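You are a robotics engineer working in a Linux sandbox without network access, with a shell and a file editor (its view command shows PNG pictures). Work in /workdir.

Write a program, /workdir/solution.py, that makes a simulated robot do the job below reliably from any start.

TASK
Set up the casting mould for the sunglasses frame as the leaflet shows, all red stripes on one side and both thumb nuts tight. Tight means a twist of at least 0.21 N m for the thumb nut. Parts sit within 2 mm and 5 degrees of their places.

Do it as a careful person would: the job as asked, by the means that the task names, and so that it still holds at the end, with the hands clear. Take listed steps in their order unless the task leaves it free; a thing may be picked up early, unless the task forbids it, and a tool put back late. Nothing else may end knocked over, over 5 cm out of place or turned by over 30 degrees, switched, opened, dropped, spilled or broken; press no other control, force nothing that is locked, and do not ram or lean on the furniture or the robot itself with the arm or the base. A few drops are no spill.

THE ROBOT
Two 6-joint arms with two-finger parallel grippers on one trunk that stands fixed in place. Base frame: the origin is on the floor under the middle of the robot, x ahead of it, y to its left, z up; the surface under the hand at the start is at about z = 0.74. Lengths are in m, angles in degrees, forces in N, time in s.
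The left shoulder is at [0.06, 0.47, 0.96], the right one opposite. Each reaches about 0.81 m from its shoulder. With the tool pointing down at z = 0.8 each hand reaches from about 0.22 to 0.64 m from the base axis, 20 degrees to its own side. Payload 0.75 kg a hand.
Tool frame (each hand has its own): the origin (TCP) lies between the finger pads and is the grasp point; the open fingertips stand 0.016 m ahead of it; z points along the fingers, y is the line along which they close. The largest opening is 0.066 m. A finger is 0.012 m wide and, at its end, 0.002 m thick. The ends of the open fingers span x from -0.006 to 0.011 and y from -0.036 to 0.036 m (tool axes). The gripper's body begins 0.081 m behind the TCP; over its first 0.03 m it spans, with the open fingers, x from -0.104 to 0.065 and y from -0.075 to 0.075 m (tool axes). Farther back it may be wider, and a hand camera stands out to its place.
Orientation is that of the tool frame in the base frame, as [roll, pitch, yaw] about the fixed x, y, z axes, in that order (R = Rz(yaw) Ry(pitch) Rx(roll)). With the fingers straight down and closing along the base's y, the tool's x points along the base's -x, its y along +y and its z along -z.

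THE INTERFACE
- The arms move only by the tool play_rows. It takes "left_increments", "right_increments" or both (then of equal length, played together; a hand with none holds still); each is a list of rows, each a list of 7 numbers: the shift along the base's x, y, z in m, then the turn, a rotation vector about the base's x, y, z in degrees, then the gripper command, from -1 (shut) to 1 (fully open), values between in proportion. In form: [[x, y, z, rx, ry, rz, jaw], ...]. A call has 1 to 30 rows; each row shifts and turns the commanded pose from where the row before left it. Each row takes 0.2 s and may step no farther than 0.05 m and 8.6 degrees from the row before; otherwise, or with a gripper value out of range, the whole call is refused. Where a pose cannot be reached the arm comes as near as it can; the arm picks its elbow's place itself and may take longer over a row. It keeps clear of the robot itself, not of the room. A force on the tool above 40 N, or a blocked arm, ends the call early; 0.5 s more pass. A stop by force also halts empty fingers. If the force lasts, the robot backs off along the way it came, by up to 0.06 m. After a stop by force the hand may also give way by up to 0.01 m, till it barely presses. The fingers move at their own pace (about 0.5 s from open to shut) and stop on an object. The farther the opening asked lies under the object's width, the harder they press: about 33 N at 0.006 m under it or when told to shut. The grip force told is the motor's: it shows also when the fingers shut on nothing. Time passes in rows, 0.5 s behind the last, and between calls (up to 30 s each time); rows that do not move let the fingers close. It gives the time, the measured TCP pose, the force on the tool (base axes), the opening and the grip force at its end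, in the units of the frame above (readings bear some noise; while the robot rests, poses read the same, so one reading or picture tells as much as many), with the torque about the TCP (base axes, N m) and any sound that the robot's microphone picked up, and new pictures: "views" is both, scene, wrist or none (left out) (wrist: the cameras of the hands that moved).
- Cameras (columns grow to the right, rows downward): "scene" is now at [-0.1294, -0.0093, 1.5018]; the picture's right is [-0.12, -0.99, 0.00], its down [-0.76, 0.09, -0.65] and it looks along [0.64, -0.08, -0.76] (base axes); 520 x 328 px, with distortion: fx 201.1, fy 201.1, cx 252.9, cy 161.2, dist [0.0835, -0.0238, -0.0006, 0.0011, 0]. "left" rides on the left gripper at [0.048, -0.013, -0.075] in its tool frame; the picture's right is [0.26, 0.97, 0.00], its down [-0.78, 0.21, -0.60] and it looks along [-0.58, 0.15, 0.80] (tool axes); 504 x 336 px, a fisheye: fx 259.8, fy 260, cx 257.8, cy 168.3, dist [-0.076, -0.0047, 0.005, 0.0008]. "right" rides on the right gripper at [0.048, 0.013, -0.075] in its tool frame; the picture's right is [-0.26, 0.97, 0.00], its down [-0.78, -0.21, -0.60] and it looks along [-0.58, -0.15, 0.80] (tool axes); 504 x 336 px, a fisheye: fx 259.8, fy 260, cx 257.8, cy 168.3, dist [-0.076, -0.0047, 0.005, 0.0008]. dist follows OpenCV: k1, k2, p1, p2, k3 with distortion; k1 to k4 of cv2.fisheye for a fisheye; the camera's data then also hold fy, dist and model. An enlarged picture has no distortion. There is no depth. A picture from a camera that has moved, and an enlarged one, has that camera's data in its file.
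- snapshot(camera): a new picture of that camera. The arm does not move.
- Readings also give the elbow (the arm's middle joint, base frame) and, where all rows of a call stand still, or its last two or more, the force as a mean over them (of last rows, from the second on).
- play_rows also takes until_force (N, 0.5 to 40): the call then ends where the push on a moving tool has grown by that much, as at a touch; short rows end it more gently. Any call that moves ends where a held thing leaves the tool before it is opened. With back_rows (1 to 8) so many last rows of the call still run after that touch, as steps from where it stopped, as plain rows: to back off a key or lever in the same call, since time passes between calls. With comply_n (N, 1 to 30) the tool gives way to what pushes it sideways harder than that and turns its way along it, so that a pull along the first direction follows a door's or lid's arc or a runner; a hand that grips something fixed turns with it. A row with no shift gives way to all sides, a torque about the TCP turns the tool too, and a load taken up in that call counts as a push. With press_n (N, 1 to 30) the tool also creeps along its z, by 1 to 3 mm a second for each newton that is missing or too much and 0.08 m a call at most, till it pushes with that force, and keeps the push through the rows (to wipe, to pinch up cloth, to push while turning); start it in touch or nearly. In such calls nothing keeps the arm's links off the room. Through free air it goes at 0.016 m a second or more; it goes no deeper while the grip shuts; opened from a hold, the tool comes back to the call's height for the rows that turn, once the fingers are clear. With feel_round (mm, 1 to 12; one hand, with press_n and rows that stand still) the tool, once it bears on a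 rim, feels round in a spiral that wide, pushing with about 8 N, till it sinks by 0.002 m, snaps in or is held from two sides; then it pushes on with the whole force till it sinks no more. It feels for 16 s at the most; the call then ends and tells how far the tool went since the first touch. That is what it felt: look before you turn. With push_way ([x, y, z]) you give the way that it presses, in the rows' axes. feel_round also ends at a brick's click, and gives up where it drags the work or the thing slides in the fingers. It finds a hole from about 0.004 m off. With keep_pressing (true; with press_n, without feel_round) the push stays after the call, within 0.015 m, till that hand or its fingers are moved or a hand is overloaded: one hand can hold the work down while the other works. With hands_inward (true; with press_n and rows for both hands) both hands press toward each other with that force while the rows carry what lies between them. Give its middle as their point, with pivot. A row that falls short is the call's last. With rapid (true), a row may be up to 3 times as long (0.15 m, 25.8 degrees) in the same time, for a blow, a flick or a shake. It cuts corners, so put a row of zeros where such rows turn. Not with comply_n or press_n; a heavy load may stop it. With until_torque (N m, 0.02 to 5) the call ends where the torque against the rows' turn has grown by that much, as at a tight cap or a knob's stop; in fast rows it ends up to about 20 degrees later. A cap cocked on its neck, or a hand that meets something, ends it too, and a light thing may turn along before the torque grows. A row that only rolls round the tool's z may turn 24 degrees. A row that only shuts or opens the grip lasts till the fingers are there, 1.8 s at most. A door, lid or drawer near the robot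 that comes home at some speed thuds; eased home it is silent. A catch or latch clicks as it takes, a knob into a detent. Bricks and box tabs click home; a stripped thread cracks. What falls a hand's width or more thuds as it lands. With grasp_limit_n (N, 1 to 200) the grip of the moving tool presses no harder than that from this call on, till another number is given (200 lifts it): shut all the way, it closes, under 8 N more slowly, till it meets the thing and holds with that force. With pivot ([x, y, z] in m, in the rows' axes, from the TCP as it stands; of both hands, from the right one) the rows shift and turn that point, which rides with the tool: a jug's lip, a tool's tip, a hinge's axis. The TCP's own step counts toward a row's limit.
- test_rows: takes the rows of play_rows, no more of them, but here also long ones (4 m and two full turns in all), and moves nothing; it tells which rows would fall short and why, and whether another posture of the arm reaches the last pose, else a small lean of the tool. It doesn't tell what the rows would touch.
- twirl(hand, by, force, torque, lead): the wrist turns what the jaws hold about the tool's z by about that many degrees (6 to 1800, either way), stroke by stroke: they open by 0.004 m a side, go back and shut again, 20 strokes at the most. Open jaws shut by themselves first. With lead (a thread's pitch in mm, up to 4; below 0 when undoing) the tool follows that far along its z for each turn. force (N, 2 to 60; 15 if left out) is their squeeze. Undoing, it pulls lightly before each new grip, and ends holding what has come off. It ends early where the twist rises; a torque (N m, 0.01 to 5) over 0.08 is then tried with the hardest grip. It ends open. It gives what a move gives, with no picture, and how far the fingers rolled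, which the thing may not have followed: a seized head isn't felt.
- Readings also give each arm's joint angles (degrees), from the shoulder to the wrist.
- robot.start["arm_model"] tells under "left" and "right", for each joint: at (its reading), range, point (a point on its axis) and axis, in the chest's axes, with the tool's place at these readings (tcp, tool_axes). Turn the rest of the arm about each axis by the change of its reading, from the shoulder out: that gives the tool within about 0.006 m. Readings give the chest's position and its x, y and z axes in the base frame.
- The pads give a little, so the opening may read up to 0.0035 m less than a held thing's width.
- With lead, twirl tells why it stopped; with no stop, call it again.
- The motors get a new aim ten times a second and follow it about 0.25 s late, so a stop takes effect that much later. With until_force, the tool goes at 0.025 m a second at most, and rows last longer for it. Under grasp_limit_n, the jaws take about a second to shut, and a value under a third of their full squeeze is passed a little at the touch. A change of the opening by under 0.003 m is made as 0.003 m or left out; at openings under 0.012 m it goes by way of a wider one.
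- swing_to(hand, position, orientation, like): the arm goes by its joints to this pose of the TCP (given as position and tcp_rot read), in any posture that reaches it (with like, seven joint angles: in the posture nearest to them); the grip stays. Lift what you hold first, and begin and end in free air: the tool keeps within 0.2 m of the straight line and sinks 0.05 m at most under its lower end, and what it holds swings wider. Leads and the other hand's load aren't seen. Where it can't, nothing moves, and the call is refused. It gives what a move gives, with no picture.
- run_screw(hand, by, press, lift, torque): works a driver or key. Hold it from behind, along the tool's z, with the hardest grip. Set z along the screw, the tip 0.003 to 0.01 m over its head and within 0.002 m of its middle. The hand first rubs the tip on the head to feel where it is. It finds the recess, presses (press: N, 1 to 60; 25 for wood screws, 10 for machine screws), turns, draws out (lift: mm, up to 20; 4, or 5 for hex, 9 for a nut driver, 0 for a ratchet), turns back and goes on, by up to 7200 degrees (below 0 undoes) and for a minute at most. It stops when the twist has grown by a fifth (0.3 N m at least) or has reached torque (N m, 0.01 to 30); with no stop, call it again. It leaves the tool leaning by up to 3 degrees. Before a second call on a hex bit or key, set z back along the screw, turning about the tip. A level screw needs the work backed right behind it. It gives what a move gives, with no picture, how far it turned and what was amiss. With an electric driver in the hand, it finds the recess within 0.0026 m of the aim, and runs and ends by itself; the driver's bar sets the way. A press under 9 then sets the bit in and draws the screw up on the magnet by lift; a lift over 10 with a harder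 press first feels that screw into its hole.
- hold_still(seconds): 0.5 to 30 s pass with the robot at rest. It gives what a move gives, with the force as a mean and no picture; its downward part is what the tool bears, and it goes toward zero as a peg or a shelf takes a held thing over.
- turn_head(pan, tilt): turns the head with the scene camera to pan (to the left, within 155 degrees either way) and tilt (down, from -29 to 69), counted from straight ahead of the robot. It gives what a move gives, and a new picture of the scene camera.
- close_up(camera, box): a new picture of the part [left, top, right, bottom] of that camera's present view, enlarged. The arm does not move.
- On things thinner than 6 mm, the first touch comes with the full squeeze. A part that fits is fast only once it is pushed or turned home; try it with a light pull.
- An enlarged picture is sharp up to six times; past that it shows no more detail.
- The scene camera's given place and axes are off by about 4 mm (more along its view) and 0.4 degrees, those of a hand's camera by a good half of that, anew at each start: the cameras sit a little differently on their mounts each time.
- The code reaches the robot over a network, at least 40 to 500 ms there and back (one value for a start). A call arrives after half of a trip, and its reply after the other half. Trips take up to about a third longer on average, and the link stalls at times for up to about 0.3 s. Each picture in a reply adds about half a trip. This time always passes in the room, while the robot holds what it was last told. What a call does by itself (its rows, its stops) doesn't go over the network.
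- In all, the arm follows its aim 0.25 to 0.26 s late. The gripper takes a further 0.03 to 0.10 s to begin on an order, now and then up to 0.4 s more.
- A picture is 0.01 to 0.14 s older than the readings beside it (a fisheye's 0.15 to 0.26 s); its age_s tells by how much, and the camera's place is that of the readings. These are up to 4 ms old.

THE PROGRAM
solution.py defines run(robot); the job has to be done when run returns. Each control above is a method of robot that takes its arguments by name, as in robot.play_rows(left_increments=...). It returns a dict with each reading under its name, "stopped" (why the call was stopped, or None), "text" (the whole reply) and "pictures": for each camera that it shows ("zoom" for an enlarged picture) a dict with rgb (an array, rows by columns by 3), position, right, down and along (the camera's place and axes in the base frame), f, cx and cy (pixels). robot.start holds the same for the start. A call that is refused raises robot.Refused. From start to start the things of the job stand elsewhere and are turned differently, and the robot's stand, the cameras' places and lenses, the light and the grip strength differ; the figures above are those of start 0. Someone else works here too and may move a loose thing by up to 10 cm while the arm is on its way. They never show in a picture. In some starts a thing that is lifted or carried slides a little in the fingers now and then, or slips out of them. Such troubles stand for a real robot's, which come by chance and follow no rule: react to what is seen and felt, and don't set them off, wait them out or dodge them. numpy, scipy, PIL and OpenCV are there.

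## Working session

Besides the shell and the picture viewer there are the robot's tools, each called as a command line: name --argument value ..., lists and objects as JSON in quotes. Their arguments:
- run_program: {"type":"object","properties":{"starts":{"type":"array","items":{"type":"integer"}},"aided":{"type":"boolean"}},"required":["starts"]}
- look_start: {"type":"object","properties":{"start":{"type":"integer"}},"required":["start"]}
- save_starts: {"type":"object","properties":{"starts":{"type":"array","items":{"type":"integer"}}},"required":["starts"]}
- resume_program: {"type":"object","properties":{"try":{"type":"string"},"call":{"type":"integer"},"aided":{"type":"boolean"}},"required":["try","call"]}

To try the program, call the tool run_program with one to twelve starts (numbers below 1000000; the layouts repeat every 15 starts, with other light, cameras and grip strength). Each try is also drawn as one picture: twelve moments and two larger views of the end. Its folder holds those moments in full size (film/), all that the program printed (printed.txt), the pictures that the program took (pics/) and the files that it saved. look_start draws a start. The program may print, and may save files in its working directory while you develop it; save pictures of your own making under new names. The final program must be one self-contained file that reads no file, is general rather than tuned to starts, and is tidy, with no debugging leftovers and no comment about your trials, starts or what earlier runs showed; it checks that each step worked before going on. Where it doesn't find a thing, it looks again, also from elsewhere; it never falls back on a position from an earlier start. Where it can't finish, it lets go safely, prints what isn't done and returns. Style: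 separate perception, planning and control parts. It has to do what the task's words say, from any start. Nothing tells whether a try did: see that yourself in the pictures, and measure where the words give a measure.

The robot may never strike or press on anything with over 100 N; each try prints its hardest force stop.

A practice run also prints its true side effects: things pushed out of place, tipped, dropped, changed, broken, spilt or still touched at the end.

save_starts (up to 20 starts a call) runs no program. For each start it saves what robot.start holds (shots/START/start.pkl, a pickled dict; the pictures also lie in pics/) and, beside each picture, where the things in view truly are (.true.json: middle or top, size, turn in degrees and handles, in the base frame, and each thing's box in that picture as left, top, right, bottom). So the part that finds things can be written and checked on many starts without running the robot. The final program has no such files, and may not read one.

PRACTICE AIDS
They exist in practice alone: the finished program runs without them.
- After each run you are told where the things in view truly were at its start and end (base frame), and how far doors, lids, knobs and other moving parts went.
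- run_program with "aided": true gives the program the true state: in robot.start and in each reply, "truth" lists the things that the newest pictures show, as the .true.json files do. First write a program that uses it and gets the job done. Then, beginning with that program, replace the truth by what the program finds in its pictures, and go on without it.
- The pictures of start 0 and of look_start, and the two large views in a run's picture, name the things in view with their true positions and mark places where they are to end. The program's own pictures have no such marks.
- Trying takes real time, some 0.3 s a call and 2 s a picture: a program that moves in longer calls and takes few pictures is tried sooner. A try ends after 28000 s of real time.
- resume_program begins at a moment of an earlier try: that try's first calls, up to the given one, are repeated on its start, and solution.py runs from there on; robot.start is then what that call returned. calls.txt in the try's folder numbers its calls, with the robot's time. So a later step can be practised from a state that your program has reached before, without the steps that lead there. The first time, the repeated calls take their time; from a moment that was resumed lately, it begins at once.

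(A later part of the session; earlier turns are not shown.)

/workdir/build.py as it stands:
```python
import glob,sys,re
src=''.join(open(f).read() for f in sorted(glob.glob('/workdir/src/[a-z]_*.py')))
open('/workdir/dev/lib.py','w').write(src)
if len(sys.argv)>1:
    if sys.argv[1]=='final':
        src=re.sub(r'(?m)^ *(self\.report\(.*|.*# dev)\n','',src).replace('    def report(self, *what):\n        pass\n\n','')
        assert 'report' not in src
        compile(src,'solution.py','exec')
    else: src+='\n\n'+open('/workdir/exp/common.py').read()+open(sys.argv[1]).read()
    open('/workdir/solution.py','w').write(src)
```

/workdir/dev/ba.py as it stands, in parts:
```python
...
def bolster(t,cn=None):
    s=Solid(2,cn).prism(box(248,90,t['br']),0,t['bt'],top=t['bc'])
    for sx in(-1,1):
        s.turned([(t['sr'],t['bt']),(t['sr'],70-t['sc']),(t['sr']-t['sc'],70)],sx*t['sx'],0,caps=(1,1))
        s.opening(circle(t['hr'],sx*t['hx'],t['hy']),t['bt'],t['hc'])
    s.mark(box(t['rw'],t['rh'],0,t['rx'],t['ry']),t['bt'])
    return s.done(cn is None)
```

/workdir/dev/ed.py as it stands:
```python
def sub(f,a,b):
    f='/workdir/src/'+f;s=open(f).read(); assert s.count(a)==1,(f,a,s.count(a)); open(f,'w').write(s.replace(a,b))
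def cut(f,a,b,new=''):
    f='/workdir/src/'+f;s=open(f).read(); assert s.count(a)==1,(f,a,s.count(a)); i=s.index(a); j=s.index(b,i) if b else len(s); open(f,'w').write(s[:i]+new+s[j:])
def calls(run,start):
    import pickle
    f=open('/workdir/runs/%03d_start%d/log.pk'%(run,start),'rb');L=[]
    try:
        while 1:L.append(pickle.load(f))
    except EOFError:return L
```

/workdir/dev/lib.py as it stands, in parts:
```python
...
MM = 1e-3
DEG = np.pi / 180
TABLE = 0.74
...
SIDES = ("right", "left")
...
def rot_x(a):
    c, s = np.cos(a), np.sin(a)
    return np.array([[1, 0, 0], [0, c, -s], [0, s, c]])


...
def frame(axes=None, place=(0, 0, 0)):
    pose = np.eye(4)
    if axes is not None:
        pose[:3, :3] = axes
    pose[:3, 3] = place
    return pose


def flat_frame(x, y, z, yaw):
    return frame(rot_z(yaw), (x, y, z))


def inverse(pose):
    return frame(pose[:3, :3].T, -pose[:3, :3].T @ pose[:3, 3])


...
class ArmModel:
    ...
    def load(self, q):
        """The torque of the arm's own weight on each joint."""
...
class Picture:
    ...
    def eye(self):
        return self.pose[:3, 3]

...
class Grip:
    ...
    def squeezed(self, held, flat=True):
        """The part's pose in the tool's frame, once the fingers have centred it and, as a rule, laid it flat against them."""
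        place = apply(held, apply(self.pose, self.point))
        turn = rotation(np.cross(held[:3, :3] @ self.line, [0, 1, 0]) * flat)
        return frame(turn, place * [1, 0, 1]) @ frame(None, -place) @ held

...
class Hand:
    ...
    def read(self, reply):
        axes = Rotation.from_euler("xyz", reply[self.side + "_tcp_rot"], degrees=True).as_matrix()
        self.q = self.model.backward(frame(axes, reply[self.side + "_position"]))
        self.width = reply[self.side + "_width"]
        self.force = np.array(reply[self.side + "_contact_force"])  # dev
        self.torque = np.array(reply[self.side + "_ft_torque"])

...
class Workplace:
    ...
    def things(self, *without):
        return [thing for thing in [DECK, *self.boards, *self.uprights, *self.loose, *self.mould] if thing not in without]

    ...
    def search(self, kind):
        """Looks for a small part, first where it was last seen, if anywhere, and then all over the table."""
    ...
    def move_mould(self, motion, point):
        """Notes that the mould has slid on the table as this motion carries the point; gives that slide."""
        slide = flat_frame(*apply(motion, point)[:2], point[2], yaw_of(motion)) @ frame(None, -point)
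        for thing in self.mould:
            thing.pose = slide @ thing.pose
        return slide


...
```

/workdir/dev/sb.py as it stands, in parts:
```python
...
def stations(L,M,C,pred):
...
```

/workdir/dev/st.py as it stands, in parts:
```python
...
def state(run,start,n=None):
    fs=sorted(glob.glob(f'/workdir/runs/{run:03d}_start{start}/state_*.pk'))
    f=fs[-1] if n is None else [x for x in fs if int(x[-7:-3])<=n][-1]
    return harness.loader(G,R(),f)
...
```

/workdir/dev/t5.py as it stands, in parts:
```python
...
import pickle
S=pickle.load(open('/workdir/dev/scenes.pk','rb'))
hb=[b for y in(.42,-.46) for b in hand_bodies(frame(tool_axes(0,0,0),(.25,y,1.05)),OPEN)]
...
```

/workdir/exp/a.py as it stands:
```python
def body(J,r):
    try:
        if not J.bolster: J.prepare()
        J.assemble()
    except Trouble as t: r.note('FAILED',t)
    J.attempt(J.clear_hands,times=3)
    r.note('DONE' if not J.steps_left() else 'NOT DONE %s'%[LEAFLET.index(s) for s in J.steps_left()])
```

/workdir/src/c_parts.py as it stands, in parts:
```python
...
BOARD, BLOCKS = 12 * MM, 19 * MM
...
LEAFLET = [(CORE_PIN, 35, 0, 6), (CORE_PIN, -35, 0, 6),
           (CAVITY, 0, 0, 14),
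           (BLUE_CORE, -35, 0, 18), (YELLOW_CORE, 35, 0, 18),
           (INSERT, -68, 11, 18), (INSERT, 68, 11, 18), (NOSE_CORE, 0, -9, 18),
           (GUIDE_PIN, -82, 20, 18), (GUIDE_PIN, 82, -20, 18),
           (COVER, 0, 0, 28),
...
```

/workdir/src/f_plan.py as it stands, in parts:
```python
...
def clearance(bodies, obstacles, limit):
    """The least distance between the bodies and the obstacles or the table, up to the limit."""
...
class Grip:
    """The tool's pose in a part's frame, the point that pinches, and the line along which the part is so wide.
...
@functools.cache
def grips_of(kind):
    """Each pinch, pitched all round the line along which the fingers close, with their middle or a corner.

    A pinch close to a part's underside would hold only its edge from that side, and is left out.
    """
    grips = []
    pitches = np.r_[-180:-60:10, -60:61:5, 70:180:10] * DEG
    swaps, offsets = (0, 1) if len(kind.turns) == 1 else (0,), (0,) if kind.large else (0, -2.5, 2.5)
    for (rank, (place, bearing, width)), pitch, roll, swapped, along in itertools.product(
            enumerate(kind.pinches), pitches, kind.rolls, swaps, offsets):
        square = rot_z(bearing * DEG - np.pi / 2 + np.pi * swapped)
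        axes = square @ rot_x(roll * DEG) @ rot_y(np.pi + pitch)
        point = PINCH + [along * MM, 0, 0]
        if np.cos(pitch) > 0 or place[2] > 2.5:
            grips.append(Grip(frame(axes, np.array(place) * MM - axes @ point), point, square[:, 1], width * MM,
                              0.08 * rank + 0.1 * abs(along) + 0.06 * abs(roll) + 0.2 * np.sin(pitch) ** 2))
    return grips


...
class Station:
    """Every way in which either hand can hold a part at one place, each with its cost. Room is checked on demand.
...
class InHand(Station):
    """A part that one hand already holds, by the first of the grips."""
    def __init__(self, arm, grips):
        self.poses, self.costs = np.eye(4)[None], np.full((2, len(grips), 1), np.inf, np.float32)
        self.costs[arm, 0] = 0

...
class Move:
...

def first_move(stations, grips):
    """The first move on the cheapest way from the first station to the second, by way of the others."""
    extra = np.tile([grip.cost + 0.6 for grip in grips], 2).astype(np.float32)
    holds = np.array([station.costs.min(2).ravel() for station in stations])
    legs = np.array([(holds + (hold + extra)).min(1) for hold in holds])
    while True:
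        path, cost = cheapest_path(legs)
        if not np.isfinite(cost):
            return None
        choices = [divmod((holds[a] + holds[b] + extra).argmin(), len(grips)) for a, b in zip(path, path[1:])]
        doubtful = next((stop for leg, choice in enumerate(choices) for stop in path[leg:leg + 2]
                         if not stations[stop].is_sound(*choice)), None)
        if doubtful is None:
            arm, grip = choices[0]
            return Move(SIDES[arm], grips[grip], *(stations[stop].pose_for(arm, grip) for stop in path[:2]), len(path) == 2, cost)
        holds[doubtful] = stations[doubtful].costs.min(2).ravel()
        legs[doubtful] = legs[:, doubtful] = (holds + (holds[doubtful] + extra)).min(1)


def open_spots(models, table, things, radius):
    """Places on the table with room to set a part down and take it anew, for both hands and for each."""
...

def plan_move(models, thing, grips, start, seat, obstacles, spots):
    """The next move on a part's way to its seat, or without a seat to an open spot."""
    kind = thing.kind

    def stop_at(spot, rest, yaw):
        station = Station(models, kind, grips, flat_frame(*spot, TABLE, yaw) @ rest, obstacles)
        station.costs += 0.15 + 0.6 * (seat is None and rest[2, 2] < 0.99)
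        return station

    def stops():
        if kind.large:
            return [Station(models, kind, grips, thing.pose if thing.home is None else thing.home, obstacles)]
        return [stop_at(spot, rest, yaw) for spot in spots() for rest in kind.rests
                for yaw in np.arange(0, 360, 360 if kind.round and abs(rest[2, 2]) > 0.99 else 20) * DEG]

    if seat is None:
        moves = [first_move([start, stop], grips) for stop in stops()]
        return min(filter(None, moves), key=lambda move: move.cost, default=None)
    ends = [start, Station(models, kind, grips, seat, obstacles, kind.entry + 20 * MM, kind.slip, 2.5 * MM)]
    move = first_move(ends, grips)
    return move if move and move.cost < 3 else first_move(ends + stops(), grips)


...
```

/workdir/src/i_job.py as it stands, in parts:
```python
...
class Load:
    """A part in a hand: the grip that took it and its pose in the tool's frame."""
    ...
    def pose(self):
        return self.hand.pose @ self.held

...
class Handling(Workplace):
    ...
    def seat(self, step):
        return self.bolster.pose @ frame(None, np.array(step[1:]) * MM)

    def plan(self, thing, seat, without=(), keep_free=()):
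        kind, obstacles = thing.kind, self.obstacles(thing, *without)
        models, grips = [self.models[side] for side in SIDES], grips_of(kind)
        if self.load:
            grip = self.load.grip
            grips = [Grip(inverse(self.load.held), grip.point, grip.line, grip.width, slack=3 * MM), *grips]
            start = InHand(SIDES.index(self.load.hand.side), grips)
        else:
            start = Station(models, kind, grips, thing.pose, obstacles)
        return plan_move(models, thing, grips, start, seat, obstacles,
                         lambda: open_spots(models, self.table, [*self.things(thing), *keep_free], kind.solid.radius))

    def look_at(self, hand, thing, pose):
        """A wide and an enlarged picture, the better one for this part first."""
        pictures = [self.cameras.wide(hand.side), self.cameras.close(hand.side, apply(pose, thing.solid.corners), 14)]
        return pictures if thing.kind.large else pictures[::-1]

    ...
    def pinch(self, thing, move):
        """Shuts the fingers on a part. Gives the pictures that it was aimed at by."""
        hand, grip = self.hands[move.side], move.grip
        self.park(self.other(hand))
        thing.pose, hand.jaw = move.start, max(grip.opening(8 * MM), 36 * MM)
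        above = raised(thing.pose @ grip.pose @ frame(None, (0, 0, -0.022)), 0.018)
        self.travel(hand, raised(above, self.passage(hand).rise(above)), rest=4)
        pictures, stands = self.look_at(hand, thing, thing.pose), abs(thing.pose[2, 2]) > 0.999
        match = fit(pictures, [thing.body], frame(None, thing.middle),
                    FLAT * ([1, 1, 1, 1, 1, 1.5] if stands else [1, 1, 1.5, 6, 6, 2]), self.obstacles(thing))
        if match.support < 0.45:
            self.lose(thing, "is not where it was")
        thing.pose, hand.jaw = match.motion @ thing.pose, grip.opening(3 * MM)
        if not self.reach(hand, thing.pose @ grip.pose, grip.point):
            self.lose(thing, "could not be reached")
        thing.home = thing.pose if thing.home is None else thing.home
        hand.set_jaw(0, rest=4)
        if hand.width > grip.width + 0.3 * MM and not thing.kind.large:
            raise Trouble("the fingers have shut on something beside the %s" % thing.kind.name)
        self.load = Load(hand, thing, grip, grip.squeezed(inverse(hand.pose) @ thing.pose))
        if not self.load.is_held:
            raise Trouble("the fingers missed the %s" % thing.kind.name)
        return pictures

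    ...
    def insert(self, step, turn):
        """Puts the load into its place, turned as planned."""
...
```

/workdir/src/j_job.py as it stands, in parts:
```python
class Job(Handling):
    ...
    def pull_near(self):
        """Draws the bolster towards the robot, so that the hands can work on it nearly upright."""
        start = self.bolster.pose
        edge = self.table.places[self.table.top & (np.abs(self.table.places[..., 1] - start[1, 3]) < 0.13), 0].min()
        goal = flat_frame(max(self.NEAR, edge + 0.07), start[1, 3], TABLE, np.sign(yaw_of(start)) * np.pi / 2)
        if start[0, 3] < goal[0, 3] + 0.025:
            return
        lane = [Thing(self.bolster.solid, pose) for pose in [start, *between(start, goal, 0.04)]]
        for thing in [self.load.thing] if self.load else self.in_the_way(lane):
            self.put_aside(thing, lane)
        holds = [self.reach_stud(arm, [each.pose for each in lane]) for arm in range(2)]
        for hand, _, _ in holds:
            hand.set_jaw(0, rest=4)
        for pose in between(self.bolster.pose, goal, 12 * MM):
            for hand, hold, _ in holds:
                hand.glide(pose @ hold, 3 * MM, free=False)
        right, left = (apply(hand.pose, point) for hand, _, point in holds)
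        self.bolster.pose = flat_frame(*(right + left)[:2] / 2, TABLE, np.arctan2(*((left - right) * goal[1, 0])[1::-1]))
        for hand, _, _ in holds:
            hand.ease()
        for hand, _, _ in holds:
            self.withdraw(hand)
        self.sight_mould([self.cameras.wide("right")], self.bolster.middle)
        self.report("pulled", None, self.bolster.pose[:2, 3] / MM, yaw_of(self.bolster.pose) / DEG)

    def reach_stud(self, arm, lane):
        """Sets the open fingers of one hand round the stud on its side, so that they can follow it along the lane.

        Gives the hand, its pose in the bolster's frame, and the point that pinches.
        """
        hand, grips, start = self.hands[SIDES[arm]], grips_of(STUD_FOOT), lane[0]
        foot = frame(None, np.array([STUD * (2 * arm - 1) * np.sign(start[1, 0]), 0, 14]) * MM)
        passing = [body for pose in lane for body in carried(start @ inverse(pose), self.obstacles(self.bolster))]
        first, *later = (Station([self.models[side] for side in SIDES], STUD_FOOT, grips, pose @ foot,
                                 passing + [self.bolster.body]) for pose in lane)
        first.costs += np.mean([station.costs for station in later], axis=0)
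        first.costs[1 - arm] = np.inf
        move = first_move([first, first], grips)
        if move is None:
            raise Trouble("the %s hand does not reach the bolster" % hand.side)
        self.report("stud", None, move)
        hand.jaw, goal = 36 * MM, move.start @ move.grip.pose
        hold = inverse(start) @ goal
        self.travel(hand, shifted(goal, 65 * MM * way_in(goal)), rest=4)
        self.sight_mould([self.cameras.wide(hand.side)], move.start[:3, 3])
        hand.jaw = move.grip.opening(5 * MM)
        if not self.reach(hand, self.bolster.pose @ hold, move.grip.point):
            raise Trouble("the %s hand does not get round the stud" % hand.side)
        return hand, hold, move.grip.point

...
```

View /workdir/v/a.png

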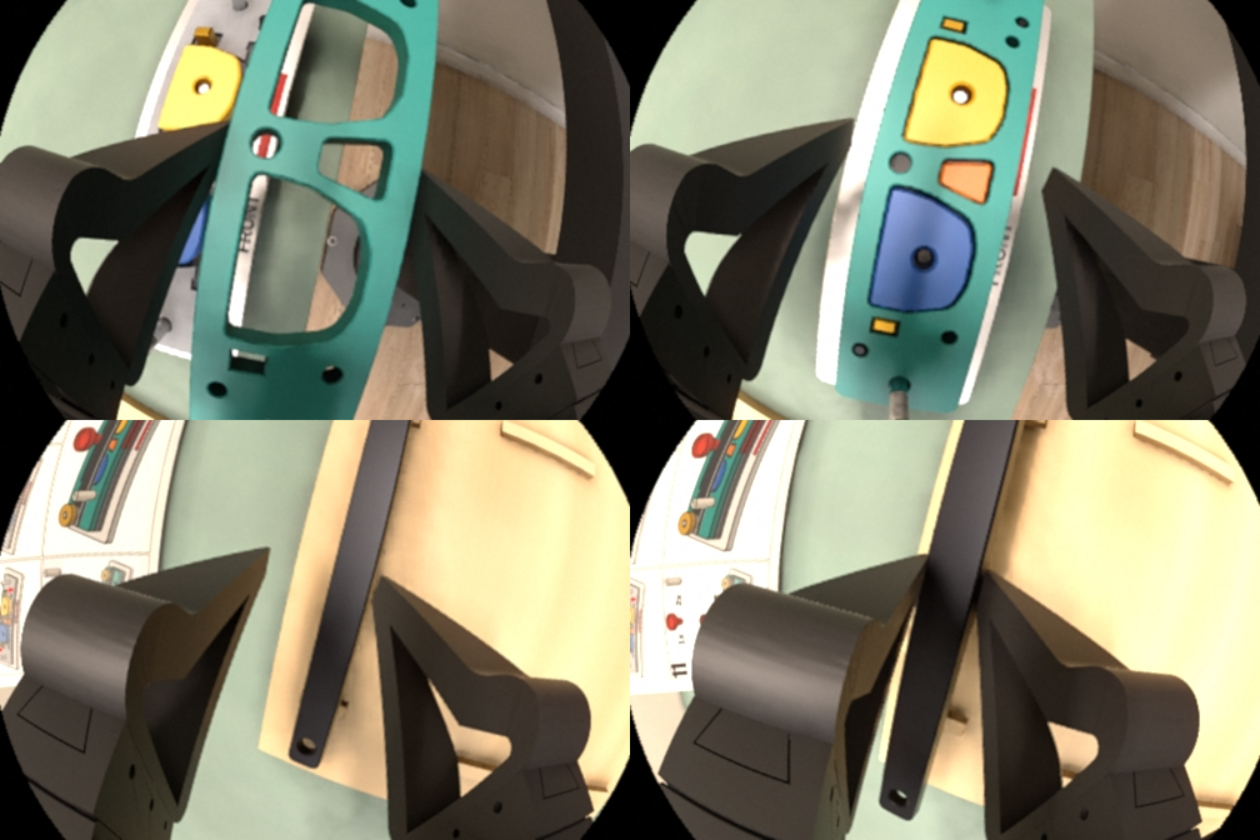

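```bash
cd /workdir && grep -n "\.home\|first_move(" src/*.py | cut -c1-190; python3 - <<'E'
import sys;sys.path.insert(0,'/workdir/dev')
from ed import *
sub('f_plan.py','''def grips_of(kind):
    """Each pinch, pitched all round the line along which the fingers close, with their middle or a corner.

    A pinch close to a part's underside would hold only its edge from that side, and is left out.
    """''','''def grips_of(kind, settled=False):
    """Each pinch, pitched all round the line along which the fingers close, with their middle or a corner.

    A pinch close to a part's underside would hold only its edge from that side, and is left out.
    A hand may come rolled to one side to reach farther; once lifted, the part settles flat against the fingers.
    """''')
sub('f_plan.py','rot_x(roll * DEG) @','rot_x(0 if settled else roll * DEG) @')
sub('f_plan.py','''        self.poses, self.costs = np.eye(4)[None], np.full((2, len(grips), 1), np.inf, np.float32)
''','''        self.grips, self.poses, self.costs = grips, np.eye(4)[None], np.full((2, len(grips), 1), np.inf, np.float32)
''')
sub('f_plan.py','''def first_move(stations, grips):
    """The first move on the cheapest way from the first station to the second, by way of the others."""
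''','''def first_move(stations):
    """The first move on the cheapest way from the first station to the second, by way of the others."""
    grips = stations[0].grips
''')
sub('f_plan.py','''def plan_move(models, thing, grips, start, seat, obstacles, spots):
    """The next move on a part's way to its seat, or without a seat to an open spot."""
    kind = thing.kind

''','''def plan_move(models, kind, grips, start, seat, obstacles, spots):
    """The next move on a part's way to its seat, or without a seat to one of the spots."""

''')
sub('f_plan.py','''[Station(models, kind, grips, thing.pose if thing.home is None else thing.home, obstacles)]''','''[Station(models, kind, grips, pose, obstacles) for pose in spots()]''')
sub('f_plan.py','first_move([start, stop], grips)','first_move([start, stop])')
sub('f_plan.py','''    move = first_move(ends, grips)
    return move if move and move.cost < 3 else first_move(ends + stops(), grips)''','''    move = None if kind.large else first_move(ends)
    return move if move and move.cost < 3 else first_move(ends + stops())''')
sub('j_job.py','first_move([first, first], grips)','first_move([first, first])')
cut('i_job.py','    def plan(self','    def look_at','''    def spots(self, thing, keep_free):
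        """Where a part may be set down: a small one on the table, a plate on its own rails or those of a plate before it."""
        if thing.kind.large:
            homes = [each.home for each in [thing, *self.mould] if each.home is not None]
            return [pose for pose in homes if clearance([(thing.solid, pose)], self.obstacles(thing), 1 * MM) > 0]
        return open_spots([self.models[side] for side in SIDES], self.table, [*self.things(thing), *keep_free], thing.solid.radius)

    def plan(self, thing, seat, without=(), keep_free=()):
        kind, obstacles = thing.kind, self.obstacles(thing, *without)
        models, grips = [self.models[side] for side in SIDES], grips_of(kind, settled=True)
        if self.load:
            grip = self.load.grip
            grips = [Grip(inverse(self.load.held), grip.point, grip.line, grip.width, slack=3 * MM), *grips]
            start = InHand(SIDES.index(self.load.hand.side), grips)
        else:
            start = Station(models, kind, grips_of(kind), thing.pose, obstacles)
        return plan_move(models, kind, grips, start, seat, obstacles, lambda: self.spots(thing, keep_free))

''')
sub('i_job.py','''        thing.home = thing.pose if thing.home is None else thing.home
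''','''        if thing.kind.large and thing.home is None:
            thing.home = thing.pose
''')
E
sed -n '/^class Thing/,/^$/p' src/c_parts.py; sed -n '/^class Thing/,+26p' src/c_parts.py | tail -24; sed -n '/def spots/,/def look_at/p' src/i_job.py | tail -5; awk 'length>130{print FILENAME": "FNR}' src/*.py
```

```text
src/f_plan.py:165:def first_move(stations, grips):
src/f_plan.py:211:            return [Station(models, kind, grips, thing.pose if thing.home is None else thing.home, obstacles)]
src/f_plan.py:216:        moves = [first_move([start, stop], grips) for stop in stops()]
src/f_plan.py:219:    move = first_move(ends, grips)
src/f_plan.py:220:    return move if move and move.cost < 3 else first_move(ends + stops(), grips)
src/h_place.py:181:                plate.pose, plate.home = match.motion @ plate.pose, self.lost.get(kind, plate).home
src/i_job.py:82:        thing.home = thing.pose if thing.home is None else thing.home
src/j_job.py:62:        move = first_move([first, first], grips)
class Thing:
    """A body in the room.

    A part knows where it was first picked up, its step of the leaflet once it is in the mould, whether that is done,
    how often it was found sitting badly and, for a nut, whether it has met its seat and how many strokes proved it tight.
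    """

    home, step, done, faults, snug, proofs = None, None, False, 0, False, 0

    def __init__(self, solid, pose, kind=None, colours=()):
        self.solid, self.pose, self.kind = solid, pose, kind
        self.colours = [kind.colour] + ["pale"] * (kind.colour == "grey") if kind else colours

    @property
    def body(self):
        return self.solid, self.pose

    @property
    def middle(self):
        return apply(self.pose, self.solid.middle)


ROUND = 24
STUD, STUD_TOP = 97, 70
BOARD, BLOCKS = 12 * MM, 19 * MM
THREAD, TIGHT = 7.5 * MM, 0.21
LENS = np.array([(24, 17), (23.4, 18.4), (22.1, 19), (-23.5, 19), (-24.8, 18.4), (-25.4, 17), (-25.3, 9.8), (-24, 1.3),
        else:
            start = Station(models, kind, grips_of(kind), thing.pose, obstacles)
        return plan_move(models, kind, grips, start, seat, obstacles, lambda: self.spots(thing, keep_free))

    def look_at(self, hand, thing, pose):
src/i_job.py: 42
src/i_job.py: 272
src/j_job.py: 245
```

```bash
cd /workdir && python3 - <<'E'
import sys;sys.path.insert(0,'/workdir/dev')
from ed import *
sub('i_job.py','''        return open_spots([self.models[side] for side in SIDES], self.table, [*self.things(thing), *keep_free], thing.solid.radius)
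''','''        models = [self.models[side] for side in SIDES]
        return open_spots(models, self.table, [*self.things(thing), *keep_free], thing.solid.radius)
''')
sub('c_parts.py','''    A part knows where it was first picked up, its step of the leaflet once it is in the mould, whether that is done,
    how often''','''    A plate knows where it was first picked up. A part knows its step of the leaflet once it is in the mould, whether that
    is done, how often''')
sub('c_parts.py','''whether it has met its seat and how many strokes proved it tight.''','''whether it has met its seat and how many strokes
    proved it tight.''')
E
python3 build.py; cat > dev/t6.py <<'E'
from st import *
import re,time
def at(run,start,what):
    s=open(f'/workdir/runs/{run:03d}_start{start}/notes.txt').read()
    return int(re.search(r'\[(\d+)\|[\d|]+\] +step +\d+ '+what,s).group(1))
def show(m): return 'None' if m is None else '%s c%.2f fin %d roll %2.0f end %s'%(m.side[0],m.cost,m.final,np.arcsin(abs((m.start@m.grip.pose)[2,1]))/DEG,(m.end[:2,3]/MM).round())
for run,start in ((39,116),(35,117),(39,123),(39,130),(39,119)):
  for what in ('clamp bar','cover plate','cavity plate'):
    for dx in (0,.008,.025) if what=='clamp bar' else (.025,):
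        J=state(run,start,at(run,start,what));J.lost={}
        step=next(s for s in LEAFLET if s[0].name==what)
        for t in J.mould+J.loose:
            if t.kind is None or not t.kind.large: t.home=None
        th=next(t for t in J.loose if t.kind is step[0])
        if start==116 and what=='clamp bar': th.pose=flat_frame(.653,.176,TABLE+BLOCKS,-106*DEG)
        J.move_mould(frame(None,(dx,-dx/2,0)),J.bolster.middle);out=[];t0=time.time()
        for k in range(3):
            J.load=None;m=J.plan(th,J.seat(step));out.append(show(m))
            if m is None: break
            th.pose=m.start;th.home=th.pose if th.home is None else th.home
            J.load=Load(J.hands[m.side],th,m.grip,m.grip.squeezed(inverse(m.grip.pose)))
            m=J.plan(th,J.seat(step));out.append('>'+show(m))
            if m is None or m.final: break
            th.pose=m.end
        print(start,what[:5],(J.bolster.pose[:2,3]/MM).round(),'%.1fs'%(time.time()-t0),' | '.join(out),flush=True)
E
cd dev && timeout 550 python3 t6.py
```

```text
116 clamp [428. -91.] 0.1s l c4.08 fin 0 roll 26 end [476. 226.] | >l c1.84 fin 0 roll  1 end [476. 226.] | l c1.24 fin 1 roll  1 end [428. -91.] | >l c0.93 fin 1 roll  0 end [428. -91.]
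116 clamp [436. -95.] 0.1s l c4.23 fin 0 roll 26 end [476. 226.] | >l c1.99 fin 0 roll  1 end [476. 226.] | l c1.38 fin 1 roll  1 end [436. -95.] | >l c0.99 fin 1 roll  0 end [436. -95.]
116 clamp [ 453. -104.] 0.1s l c4.81 fin 0 roll 26 end [476. 226.] | >l c2.56 fin 0 roll  1 end [476. 226.] | l c1.96 fin 1 roll  1 end [ 453. -104.] | >l c1.39 fin 1 roll  0 end [ 453. -104.]
116 cover [ 453. -104.] 0.0s l c2.81 fin 1 roll  1 end [ 453. -104.] | >l c1.65 fin 1 roll  0 end [ 453. -104.]
116 cavit [ 454. -103.] 0.1s None
117 clamp [419. -94.] 0.1s l c4.33 fin 0 roll 25 end [499. 233.] | >l c1.74 fin 0 roll  1 end [499. 233.] | l c1.12 fin 1 roll  0 end [419. -94.] | >l c0.82 fin 1 roll  0 end [419. -94.]
117 clamp [427. -98.] 0.1s l c4.48 fin 0 roll 25 end [499. 233.] | >l c1.89 fin 0 roll  1 end [499. 233.] | l c1.28 fin 1 roll  0 end [427. -98.] | >l c0.88 fin 1 roll  0 end [427. -98.]
117 clamp [ 444. -107.] 0.1s l c4.89 fin 0 roll 25 end [499. 233.] | >l c2.31 fin 0 roll  1 end [499. 233.] | l c1.69 fin 1 roll  0 end [ 444. -107.] | >l c1.21 fin 1 roll  0 end [ 444. -107.]
117 cover [ 443. -106.] 0.0s l c2.61 fin 1 roll  0 end [ 443. -106.] | >l c1.59 fin 1 roll  0 end [ 443. -106.]
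117 cavit [ 445. -106.] 0.0s l c2.41 fin 1 roll  0 end [ 445. -106.] | >l c1.86 fin 1 roll  0 end [ 445. -106.]
123 clamp [462. -45.] 0.0s l c3.17 fin 1 roll 18 end [462. -45.] | >l c0.82 fin 1 roll  0 end [462. -45.]
123 clamp [470. -49.] 0.0s l c3.44 fin 1 roll 18 end [470. -49.] | >l c0.86 fin 1 roll  0 end [470. -49.]
123 clamp [487. -58.] 0.0s l c4.24 fin 1 roll 18 end [487. -58.] | >l c1.26 fin 1 roll  0 end [487. -58.]
123 cover [487. -57.] 0.0s l c1.83 fin 1 roll  1 end [487. -57.] | >l c1.32 fin 1 roll  0 end [487. -57.]
123 cavit [484. -53.] 0.0s l c1.78 fin 1 roll  1 end [484. -53.] | >l c1.34 fin 1 roll  0 end [484. -53.]
130 clamp [398. -93.] 0.0s l c1.05 fin 1 roll  0 end [398. -93.] | >l c0.76 fin 1 roll  0 end [398. -93.]
130 clamp [406. -97.] 0.0s l c1.18 fin 1 roll  0 end [406. -97.] | >l c0.89 fin 1 roll  0 end [406. -97.]
130 clamp [ 423. -106.] 0.0s l c1.54 fin 1 roll  0 end [ 423. -106.] | >l c0.97 fin 1 roll  0 end [ 423. -106.]
130 cover [ 423. -106.] 0.0s l c1.84 fin 1 roll  0 end [ 423. -106.] | >l c1.07 fin 1 roll  0 end [ 423. -106.]
130 cavit [ 424. -106.] 0.0s l c2.48 fin 1 roll  0 end [ 424. -106.] | >l c1.23 fin 1 roll  0 end [ 424. -106.]
119 clamp [404. -40.] 0.0s l c0.74 fin 1 roll  0 end [404. -40.] | >l c0.68 fin 1 roll  0 end [404. -40.]
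119 clamp [412. -44.] 0.0s l c0.78 fin 1 roll  0 end [412. -44.] | >l c0.67 fin 1 roll  0 end [412. -44.]
119 clamp [429. -52.] 0.0s l c0.90 fin 1 roll  0 end [429. -52.] | >l c0.72 fin 1 roll  0 end [429. -52.]
119 cover [431. -52.] 0.0s l c0.94 fin 1 roll  0 end [431. -52.] | >l c0.73 fin 1 roll  0 end [431. -52.]
119 cavit [429. -52.] 0.0s l c1.09 fin 1 roll  0 end [429. -52.] | >l c0.73 fin 1 roll  0 end [429. -52.]
```

```bash
cd /workdir/dev && cat > t7.py <<'E'
exec(open('t6.py').read().split('for run,start in')[0])
for run,start in ((39,116),(32,26),(29,11),(35,117),(31,12),(30,27),(39,123),(35,111),(35,106)):
  for what in ('cavity plate','cover plate'):
    row=[]
    for dx in (0,.005,.01,.015,.02,.03,.04):
        J=state(run,start,at(run,start,what));J.lost={}
        step=next(s for s in LEAFLET if s[0].name==what)
        for t in J.mould+J.loose:
            if t.kind is None or not t.kind.large: t.home=None
        th=next(t for t in J.loose if t.kind is step[0]);p=(J.bolster.pose[:2,3]/MM).round()
        J.move_mould(frame(None,(dx,-dx/2,0)),J.bolster.middle)
        m=J.plan(th,J.seat(step));row.append('None' if m is None else '%.1f/%.0f'%(m.cost,np.arccos(-(m.end@m.grip.pose)[2,2])/DEG))
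    print(start,what[:5],p,'edge %.0f'%(J.table.places[J.table.top&(abs(J.table.places[...,1]+.08)<.13),0].min()/MM),*row,flush=True)
E
timeout 550 python3 t7.py
```

```text
116 cavit [429. -91.] edge 355 1.4/35 1.6/40 1.8/40 2.0/40 None None None
116 cover [428. -91.] edge 355 1.5/35 1.7/35 1.9/40 2.2/40 2.5/40 None None
26 cavit [426. -92.] edge 355 1.4/35 1.5/40 1.7/40 1.9/40 2.2/40 None None
26 cover [425. -91.] edge 355 1.3/35 1.4/35 1.6/40 1.8/40 2.0/40 2.6/45 None
11 cavit [418. -90.] edge 348 1.2/35 1.4/35 1.5/40 1.7/40 1.9/40 None None
11 cover [417. -90.] edge 348 1.3/35 1.4/35 1.6/35 1.8/40 2.0/40 2.6/45 None
117 cavit [420. -93.] edge 350 1.3/35 1.4/35 1.6/40 1.7/40 2.0/40 None None
117 cover [418. -94.] edge 350 1.6/35 1.7/35 1.9/35 2.1/40 2.3/40 2.9/45 None
12 cavit [416. -90.] edge 342 1.1/35 1.2/35 1.3/35 1.5/40 1.6/40 2.1/40 None
12 cover [415. -91.] edge 342 1.2/30 1.3/35 1.4/35 1.6/35 1.7/40 2.2/40 2.7/45
27 cavit [418. -91.] edge 348 1.2/35 1.4/35 1.5/40 1.7/40 2.0/40 None NoneTraceback (most recent call last):
  File "/workdir/dev/t7.py", line 6, in <module>
    J=state(run,start,at(run,start,what));J.lost={}
                      ~~^^^^^^^^^^^^^^^^
  File "<string>", line 5, in at
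AttributeError: 'NoneType' object has no attribute 'group'
```

```bash
cd /workdir && python3 - <<'E'
import sys;sys.path.insert(0,'/workdir/dev')
from ed import *
sub('j_job.py','edge + 0.07)','edge + 0.065)')
E
python3 build.py exp/a.py && python3 -c "import ast;ast.parse(open('solution.py').read())"
```

```text
(no output)
```

run_program --starts '[221,222,213,236,237,210]'

```text
start 221: the program ran to its end; ended at 2574 s after 1217 calls; force stops 2, the hardest at 40 N; side effects: mould bar on the floor; picture: runs/041_start221/film.png
truly, at the start (base frame, m): cavity plate middle [0.482, 0.224, 0.766], turned -106.0 degrees; cover plate middle [0.575, 0.197, 0.765], turned -106.0 degrees; clamp bar middle [0.651, 0.174, 0.763], turned -106.0 degrees; blue lens core middle [0.496, -0.403, 0.763], turned 49.0 degrees; yellow lens core middle [0.457, -0.301, 0.763], turned -90.0 degrees; nose core middle [0.467, -0.521, 0.75], turned -5.0 degrees; hinge insert middle [0.417, -0.262, 0.751], turned 81.0 degrees; core pin middle [0.416, -0.303, 0.754], turned 45.0 degrees; vent riser middle [0.48, -0.226, 0.746], turned 3.0 degrees; guide pin middle [0.421, -0.386, 0.751], turned -88.0 degrees; core pin middle [0.416, -0.426, 0.754], turned -120.0 degrees; thick washer middle [0.571, -0.339, 0.761], turned -90.0 degrees; vent riser middle [0.637, -0.453, 0.767], turned -90.0 degrees; pouring funnel middle [0.683, -0.384, 0.762], turned 135.0 degrees; thumb nut middle [0.632, -0.328, 0.759], turned -61.0 degrees; thumb nut middle [0.649, -0.258, 0.759], turned 165.0 degrees
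truly, at the end (base frame, m): cavity plate middle [0.409, -0.083, 0.761], turned -91.0 degrees; cover plate middle [0.409, -0.083, 0.774], turned -91.0 degrees; clamp bar middle [0.331, -0.121, 0.004], turned 175.0 degrees; blue lens core middle [0.41, -0.049, 0.769], turned -91.0 degrees; yellow lens core middle [0.409, -0.117, 0.769], turned -91.0 degrees; nose core middle [0.4, -0.083, 0.769], turned 89.0 degrees; hinge insert middle [0.419, -0.151, 0.769], turned 89.0 degrees; guide pin middle [0.43, -0.002, 0.769], turned 168.0 degrees; core pin middle [0.41, -0.048, 0.76], turned 149.0 degrees; vent riser middle [0.398, -0.566, 0.746], turned 130.0 degrees; hinge insert middle [0.422, -0.015, 0.769], turned 89.0 degrees; guide pin middle [0.387, -0.165, 0.769], turned -147.0 degrees; core pin middle [0.409, -0.118, 0.76], turned 174.0 degrees; vent riser middle [0.637, -0.453, 0.767], turned -90.0 degrees; pouring funnel middle [0.683, -0.384, 0.762], turned 135.0 degrees; thumb nut middle [0.632, -0.328, 0.759], turned -61.0 degrees
Setback: the yellow lens core is not where it was.
Setback: the clamp bar does not go into its place.
Setback: the clamp bar does not go into its place.
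Setback: the left arm was stopped: stopped in row 4 (left hand): the held thing left the tool; the commanded pose is now the measured one.
Setback: the clamp bar lies where no hand can take it.
Setback: the right arm was stopped: stopped in row 3 (right hand): the force on the tool passed its limit at 40 N (the readings are from after the stop); the commanded pose is now the measured one.
Setback: the right arm was stopped: stopped in row 6 (right hand): the force on the tool passed its limit at 40 N (the readings are from after the stop); the commanded pose is now the measured one.
Setback: the fingers missed the clamp bar.
Setback: the clamp bar lies where no hand can take it.
Setback: no clamp bar is to be seen.
Setback: no clamp bar is to be seen.
Setback: no clamp bar is to be seen.
Setback: no clamp bar is to be seen.
Setback: no clamp bar is to be seen.
Setback: no clamp bar is to be seen.
Setback: the clamp bar lies where no hand can take it.
Setback: no clamp bar is to be seen.
Setback: no clamp bar is to be seen.
Setback: no clamp bar is to be seen.
Setback: no clamp bar is to be seen.
Setback: no clamp bar is to be seen.
Setback: no clamp bar is to be seen.
Setback: the clamp bar lies where no hand can take it.
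Setback: no clamp bar is to be seen.
Setback: no clamp bar is to be seen.

start 222: the program ran to its end; ended at 3719 s after 1547 calls; force stops 0; side effects: none; picture: runs/041_start222/film.png
truly, at the start (base frame, m): cavity plate middle [0.504, 0.232, 0.766], turned -101.0 degrees; cover plate middle [0.599, 0.212, 0.765], turned -101.0 degrees; clamp bar middle [0.678, 0.197, 0.763], turned -101.0 degrees; blue lens core middle [0.457, -0.449, 0.763], turned -90.0 degrees; yellow lens core middle [0.462, -0.315, 0.763], turned -176.0 degrees; nose core middle [0.501, -0.228, 0.75], turned 140.0 degrees; guide pin middle [0.414, -0.487, 0.751], turned 29.0 degrees; vent riser middle [0.637, -0.297, 0.767], turned -90.0 degrees; vent riser middle [0.681, -0.499, 0.762], turned 101.0 degrees; pouring funnel middle [0.557, -0.524, 0.752], turned -6.0 degrees; thumb nut middle [0.633, -0.456, 0.759], turned -110.0 degrees; thumb nut middle [0.413, -0.389, 0.75], turned 91.0 degrees; right mould parts board middle [0.549, -0.375, 0.751], turned -90.0 degrees; bolster plate middle [0.579, -0.095, 0.775], turned -90.0 degrees
truly, at the end (base frame, m): cavity plate middle [0.396, -0.09, 0.761], turned -93.0 degrees; cover plate middle [0.397, -0.09, 0.774], turned -93.0 degrees; clamp bar middle [0.397, -0.09, 0.784], turned -93.0 degrees; blue lens core middle [0.398, -0.056, 0.769], turned -93.0 degrees; yellow lens core middle [0.395, -0.124, 0.769], turned -93.0 degrees; nose core middle [0.388, -0.09, 0.769], turned -91.0 degrees; vent riser middle [0.383, -0.02, 0.795], turned -57.0 degrees; hinge insert middle [0.411, -0.023, 0.769], turned -93.0 degrees; thick washer middle [0.402, 0.007, 0.79], turned 20.0 degrees; vent riser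 middle [0.376, -0.156, 0.795], turned -48.0 degrees; pouring funnel middle [0.415, -0.09, 0.795], turned 45.0 degrees; thumb nut middle [0.402, 0.007, 0.8], turned -115.0 degrees; thumb nut middle [0.392, -0.187, 0.8], turned 126.0 degrees; right mould parts board middle [0.547, -0.376, 0.751], turned -90.0 degrees
Setback: the right arm was stopped: stopped in row 12 (right hand): the held thing left the tool; the commanded pose is now the measured one.

start 213: the program ran to its end; ended at 3070 s after 1553 calls; force stops 0; side effects: none; picture: runs/041_start213/film.png
truly, at the start (base frame, m): cavity plate middle [0.506, 0.233, 0.766], turned -91.0 degrees; cover plate middle [0.603, 0.232, 0.765], turned -91.0 degrees; clamp bar middle [0.683, 0.231, 0.763], turned -91.0 degrees; blue lens core middle [0.474, -0.376, 0.763], turned 35.0 degrees; yellow lens core middle [0.462, -0.251, 0.763], turned -90.0 degrees; nose core middle [0.498, -0.409, 0.763], turned -137.0 degrees; hinge insert middle [0.493, -0.19, 0.751], turned -125.0 degrees; thick washer middle [0.576, -0.289, 0.761], turned -90.0 degrees; vent riser middle [0.553, -0.457, 0.762], turned -153.0 degrees; pouring funnel middle [0.642, -0.325, 0.767], turned -90.0 degrees; thumb nut middle [0.554, -0.35, 0.759], turned 36.0 degrees; thumb nut middle [0.599, -0.436, 0.759], turned -11.0 degrees; bolster plate middle [0.629, -0.045, 0.775], turned -90.0 degrees; right mould parts board middle [0.554, -0.325, 0.751], turned -90.0 degrees; left mould parts board middle [0.591, 0.232, 0.749], turned -91.0 degrees
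truly, at the end (base frame, m): cavity plate middle [0.435, -0.043, 0.761], turned -97.0 degrees; cover plate middle [0.435, -0.042, 0.774], turned -98.0 degrees; clamp bar middle [0.435, -0.043, 0.784], turned -97.0 degrees; blue lens core middle [0.44, -0.009, 0.769], turned -98.0 degrees; yellow lens core middle [0.431, -0.077, 0.769], turned -98.0 degrees; nose core middle [0.426, -0.041, 0.769], turned -98.0 degrees; thick washer middle [0.448, 0.054, 0.79], turned -126.0 degrees; vent riser middle [0.41, -0.108, 0.795], turned -82.0 degrees; hinge insert middle [0.455, 0.023, 0.769], turned 82.0 degrees; vent riser middle [0.427, 0.027, 0.795], turned 52.0 degrees; pouring funnel middle [0.453, -0.045, 0.795], turned -125.0 degrees; thumb nut middle [0.423, -0.139, 0.8], turned 46.0 degrees; thumb nut middle [0.448, 0.054, 0.8], turned -55.0 degrees
Setback: the riser does not go into its place.

start 236: the program ran to its end; ended at 2895 s after 1543 calls; force stops 0; side effects: none; picture: runs/041_start236/film.png
truly, at the start (base frame, m): cavity plate middle [0.482, 0.224, 0.766], turned -106.0 degrees; cover plate middle [0.575, 0.197, 0.765], turned -106.0 degrees; clamp bar middle [0.651, 0.174, 0.763], turned -106.0 degrees; blue lens core middle [0.496, -0.403, 0.763], turned 49.0 degrees; yellow lens core middle [0.457, -0.301, 0.763], turned -90.0 degrees; nose core middle [0.467, -0.521, 0.75], turned -5.0 degrees; hinge insert middle [0.417, -0.262, 0.751], turned 81.0 degrees; core pin middle [0.416, -0.303, 0.754], turned 45.0 degrees; thick washer middle [0.571, -0.283, 0.761], turned -90.0 degrees; vent riser middle [0.48, -0.226, 0.746], turned 3.0 degrees; guide pin middle [0.421, -0.386, 0.751], turned -88.0 degrees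; core pin middle [0.416, -0.426, 0.754], turned -120.0 degrees; thick washer middle [0.571, -0.339, 0.761], turned -90.0 degrees; vent riser middle [0.637, -0.453, 0.767], turned -90.0 degrees; pouring funnel middle [0.683, -0.384, 0.762], turned 135.0 degrees; thumb nut middle [0.632, -0.328, 0.759], turned -61.0 degrees
truly, at the end (base frame, m): cavity plate middle [0.419, -0.091, 0.761], turned -91.0 degrees; cover plate middle [0.419, -0.091, 0.774], turned -91.0 degrees; clamp bar middle [0.422, -0.074, 0.789], turned -96.0 degrees; blue lens core middle [0.42, -0.056, 0.769], turned -93.0 degrees; yellow lens core middle [0.418, -0.125, 0.769], turned -91.0 degrees; nose core middle [0.41, -0.091, 0.769], turned 89.0 degrees; hinge insert middle [0.429, -0.159, 0.77], turned -91.0 degrees; guide pin middle [0.441, -0.009, 0.769], turned -179.0 degrees; core pin middle [0.42, -0.056, 0.76], turned -170.0 degrees; thick washer middle [0.571, -0.283, 0.761], turned -90.0 degrees; vent riser middle [0.535, -0.576, 0.746], turned 110.0 degrees; hinge insert middle [0.431, -0.023, 0.769], turned 89.0 degrees; guide pin middle [0.398, -0.173, 0.769], turned -98.0 degrees; thick washer middle [0.571, -0.339, 0.761], turned -90.0 degrees; vent riser middle [0.637, -0.453, 0.767], turned -90.0 degrees; pouring funnel middle [0.683, -0.384, 0.762], turned 135.0 degrees
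Setback: the blue lens core is not where it was.
Setback: the guide pin does not go into its place.
Setback: the hinge insert does not sit right.
Setback: the hinge insert does not sit right.
Setback: the hinge insert does not sit right.
Setback: the clamp bar does not sit right.
Setback: the fingers missed the clamp bar.
Setback: the clamp bar is not to be seen in its place.
Setback: no clamp bar is to be seen.
Setback: no clamp bar is to be seen.
Setback: no clamp bar is to be seen.
Setback: no clamp bar is to be seen.
Setback: no clamp bar is to be seen.
Setback: no clamp bar is to be seen.
Setback: no clamp bar is to be seen.
Setback: no clamp bar is to be seen.
Setback: no clamp bar is to be seen.
Setback: no clamp bar is to be seen.
Setback: no clamp bar is to be seen.
Setback: no clamp bar is to be seen.
Setback: no clamp bar is to be seen.
Setback: no clamp bar is to be seen.
Setback: no clamp bar is to be seen.
Setback: no clamp bar is to be seen.
Setback: no clamp bar is to be seen.
Setback: no clamp bar is to be seen.
Setback: no clamp bar is to be seen.
Setback: no clamp bar is to be seen.
Setback: no clamp bar is to be seen.

start 237: the program ran to its end; ended at 3388 s after 1644 calls; force stops 0; side effects: none; picture: runs/041_start237/film.png
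truly, at the start (base frame, m): cavity plate middle [0.504, 0.232, 0.766], turned -101.0 degrees; cover plate middle [0.599, 0.212, 0.765], turned -101.0 degrees; clamp bar middle [0.678, 0.197, 0.763], turned -101.0 degrees; blue lens core middle [0.457, -0.449, 0.763], turned -90.0 degrees; yellow lens core middle [0.462, -0.315, 0.763], turned -176.0 degrees; nose core middle [0.501, -0.228, 0.75], turned 140.0 degrees; core pin middle [0.514, -0.437, 0.759], turned -90.0 degrees; thick washer middle [0.571, -0.283, 0.761], turned -90.0 degrees; vent riser middle [0.637, -0.297, 0.767], turned -90.0 degrees; thick washer middle [0.571, -0.339, 0.761], turned -90.0 degrees; vent riser middle [0.681, -0.499, 0.762], turned 101.0 degrees; pouring funnel middle [0.557, -0.524, 0.752], turned -6.0 degrees; thumb nut middle [0.633, -0.456, 0.759], turned -110.0 degrees; thumb nut middle [0.413, -0.389, 0.75], turned 91.0 degrees; bolster plate middle [0.579, -0.095, 0.775], turned -90.0 degrees; left mould parts board middle [0.588, 0.215, 0.749], turned -101.0 degrees
truly, at the end (base frame, m): cavity plate middle [0.409, -0.086, 0.761], turned -94.0 degrees; cover plate middle [0.409, -0.085, 0.774], turned -94.0 degrees; clamp bar middle [0.409, -0.085, 0.784], turned -94.0 degrees; blue lens core middle [0.411, -0.051, 0.769], turned -94.0 degrees; yellow lens core middle [0.407, -0.12, 0.769], turned -94.0 degrees; nose core middle [0.4, -0.085, 0.769], turned 87.0 degrees; thick washer middle [0.403, -0.181, 0.79], turned 100.0 degrees; vent riser middle [0.397, -0.016, 0.795], turned -126.0 degrees; hinge insert middle [0.425, -0.018, 0.769], turned -94.0 degrees; vent riser middle [0.388, -0.152, 0.795], turned -55.0 degrees; pouring funnel middle [0.427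, -0.086, 0.795], turned 73.0 degrees; thumb nut middle [0.415, 0.012, 0.8], turned -16.0 degrees; thumb nut middle [0.403, -0.182, 0.8], turned 130.0 degrees; right mould parts board middle [0.549, -0.375, 0.751], turned -90.0 degrees
Setback: the guide pin does not go into its place.
Setback: the guide pin does not go into its place.
Setback: the guide pin is not to be made out in the fingers.
Setback: the guide pin is not where it was.
Setback: the guide pin does not go into its place.

start 210: the program ran to its end; ended at 2853 s after 1390 calls; force stops 0; side effects: none; picture: runs/041_start210/film.png
truly, at the start (base frame, m): cavity plate middle [0.435, 0.284, 0.766], turned -105.0 degrees; cover plate middle [0.529, 0.258, 0.765], turned -105.0 degrees; clamp bar middle [0.606, 0.237, 0.763], turned -105.0 degrees; blue lens core middle [0.607, -0.424, 0.763], turned 152.0 degrees; yellow lens core middle [0.407, -0.251, 0.763], turned -90.0 degrees; nose core middle [0.569, -0.207, 0.763], turned 34.0 degrees; hinge insert middle [0.464, -0.223, 0.756], turned -90.0 degrees; guide pin middle [0.464, -0.305, 0.756], turned -90.0 degrees; thick washer middle [0.521, -0.233, 0.761], turned -90.0 degrees; hinge insert middle [0.367, -0.288, 0.751], turned -149.0 degrees; guide pin middle [0.366, -0.247, 0.751], turned -177.0 degrees; thick washer middle [0.521, -0.289, 0.761], turned -90.0 degrees; vent riser middle [0.45, -0.459, 0.762], turned -7.0 degrees; pouring funnel middle [0.587, -0.325, 0.767], turned -90.0 degrees; thumb nut middle [0.547, -0.384, 0.759], turned 96.0 degrees; thumb nut middle [0.45, -0.344, 0.759], turned -130.0 degrees
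truly, at the end (base frame, m): cavity plate middle [0.392, -0.043, 0.761], turned -92.0 degrees; cover plate middle [0.392, -0.043, 0.774], turned -92.0 degrees; clamp bar middle [0.392, -0.042, 0.784], turned -92.0 degrees; blue lens core middle [0.393, -0.009, 0.769], turned -92.0 degrees; yellow lens core middle [0.391, -0.077, 0.769], turned -92.0 degrees; nose core middle [0.383, -0.043, 0.769], turned -92.0 degrees; hinge insert middle [0.406, 0.025, 0.769], turned 88.0 degrees; guide pin middle [0.415, 0.038, 0.769], turned 144.0 degrees; thick washer middle [0.39, -0.14, 0.79], turned -92.0 degrees; vent riser middle [0.374, -0.111, 0.795], turned 23.0 degrees; guide pin middle [0.37, -0.125, 0.769], turned 154.0 degrees; thick washer middle [0.395, 0.054, 0.79], turned 105.0 degrees; vent riser middle [0.378, 0.025, 0.795], turned -78.0 degrees; pouring funnel middle [0.411, -0.044, 0.795], turned -67.0 degrees; thumb nut middle [0.389, -0.14, 0.8], turned -65.0 degrees; thumb nut middle [0.395, 0.054, 0.8], turned 110.0 degrees
Setback: the hinge insert does not go into its place.
Setback: the mould is not where it was.
Setback: the hinge insert does not go into its place.
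Setback: the hinge insert does not go into its place.
Setback: the nose core does not go into its place.
```

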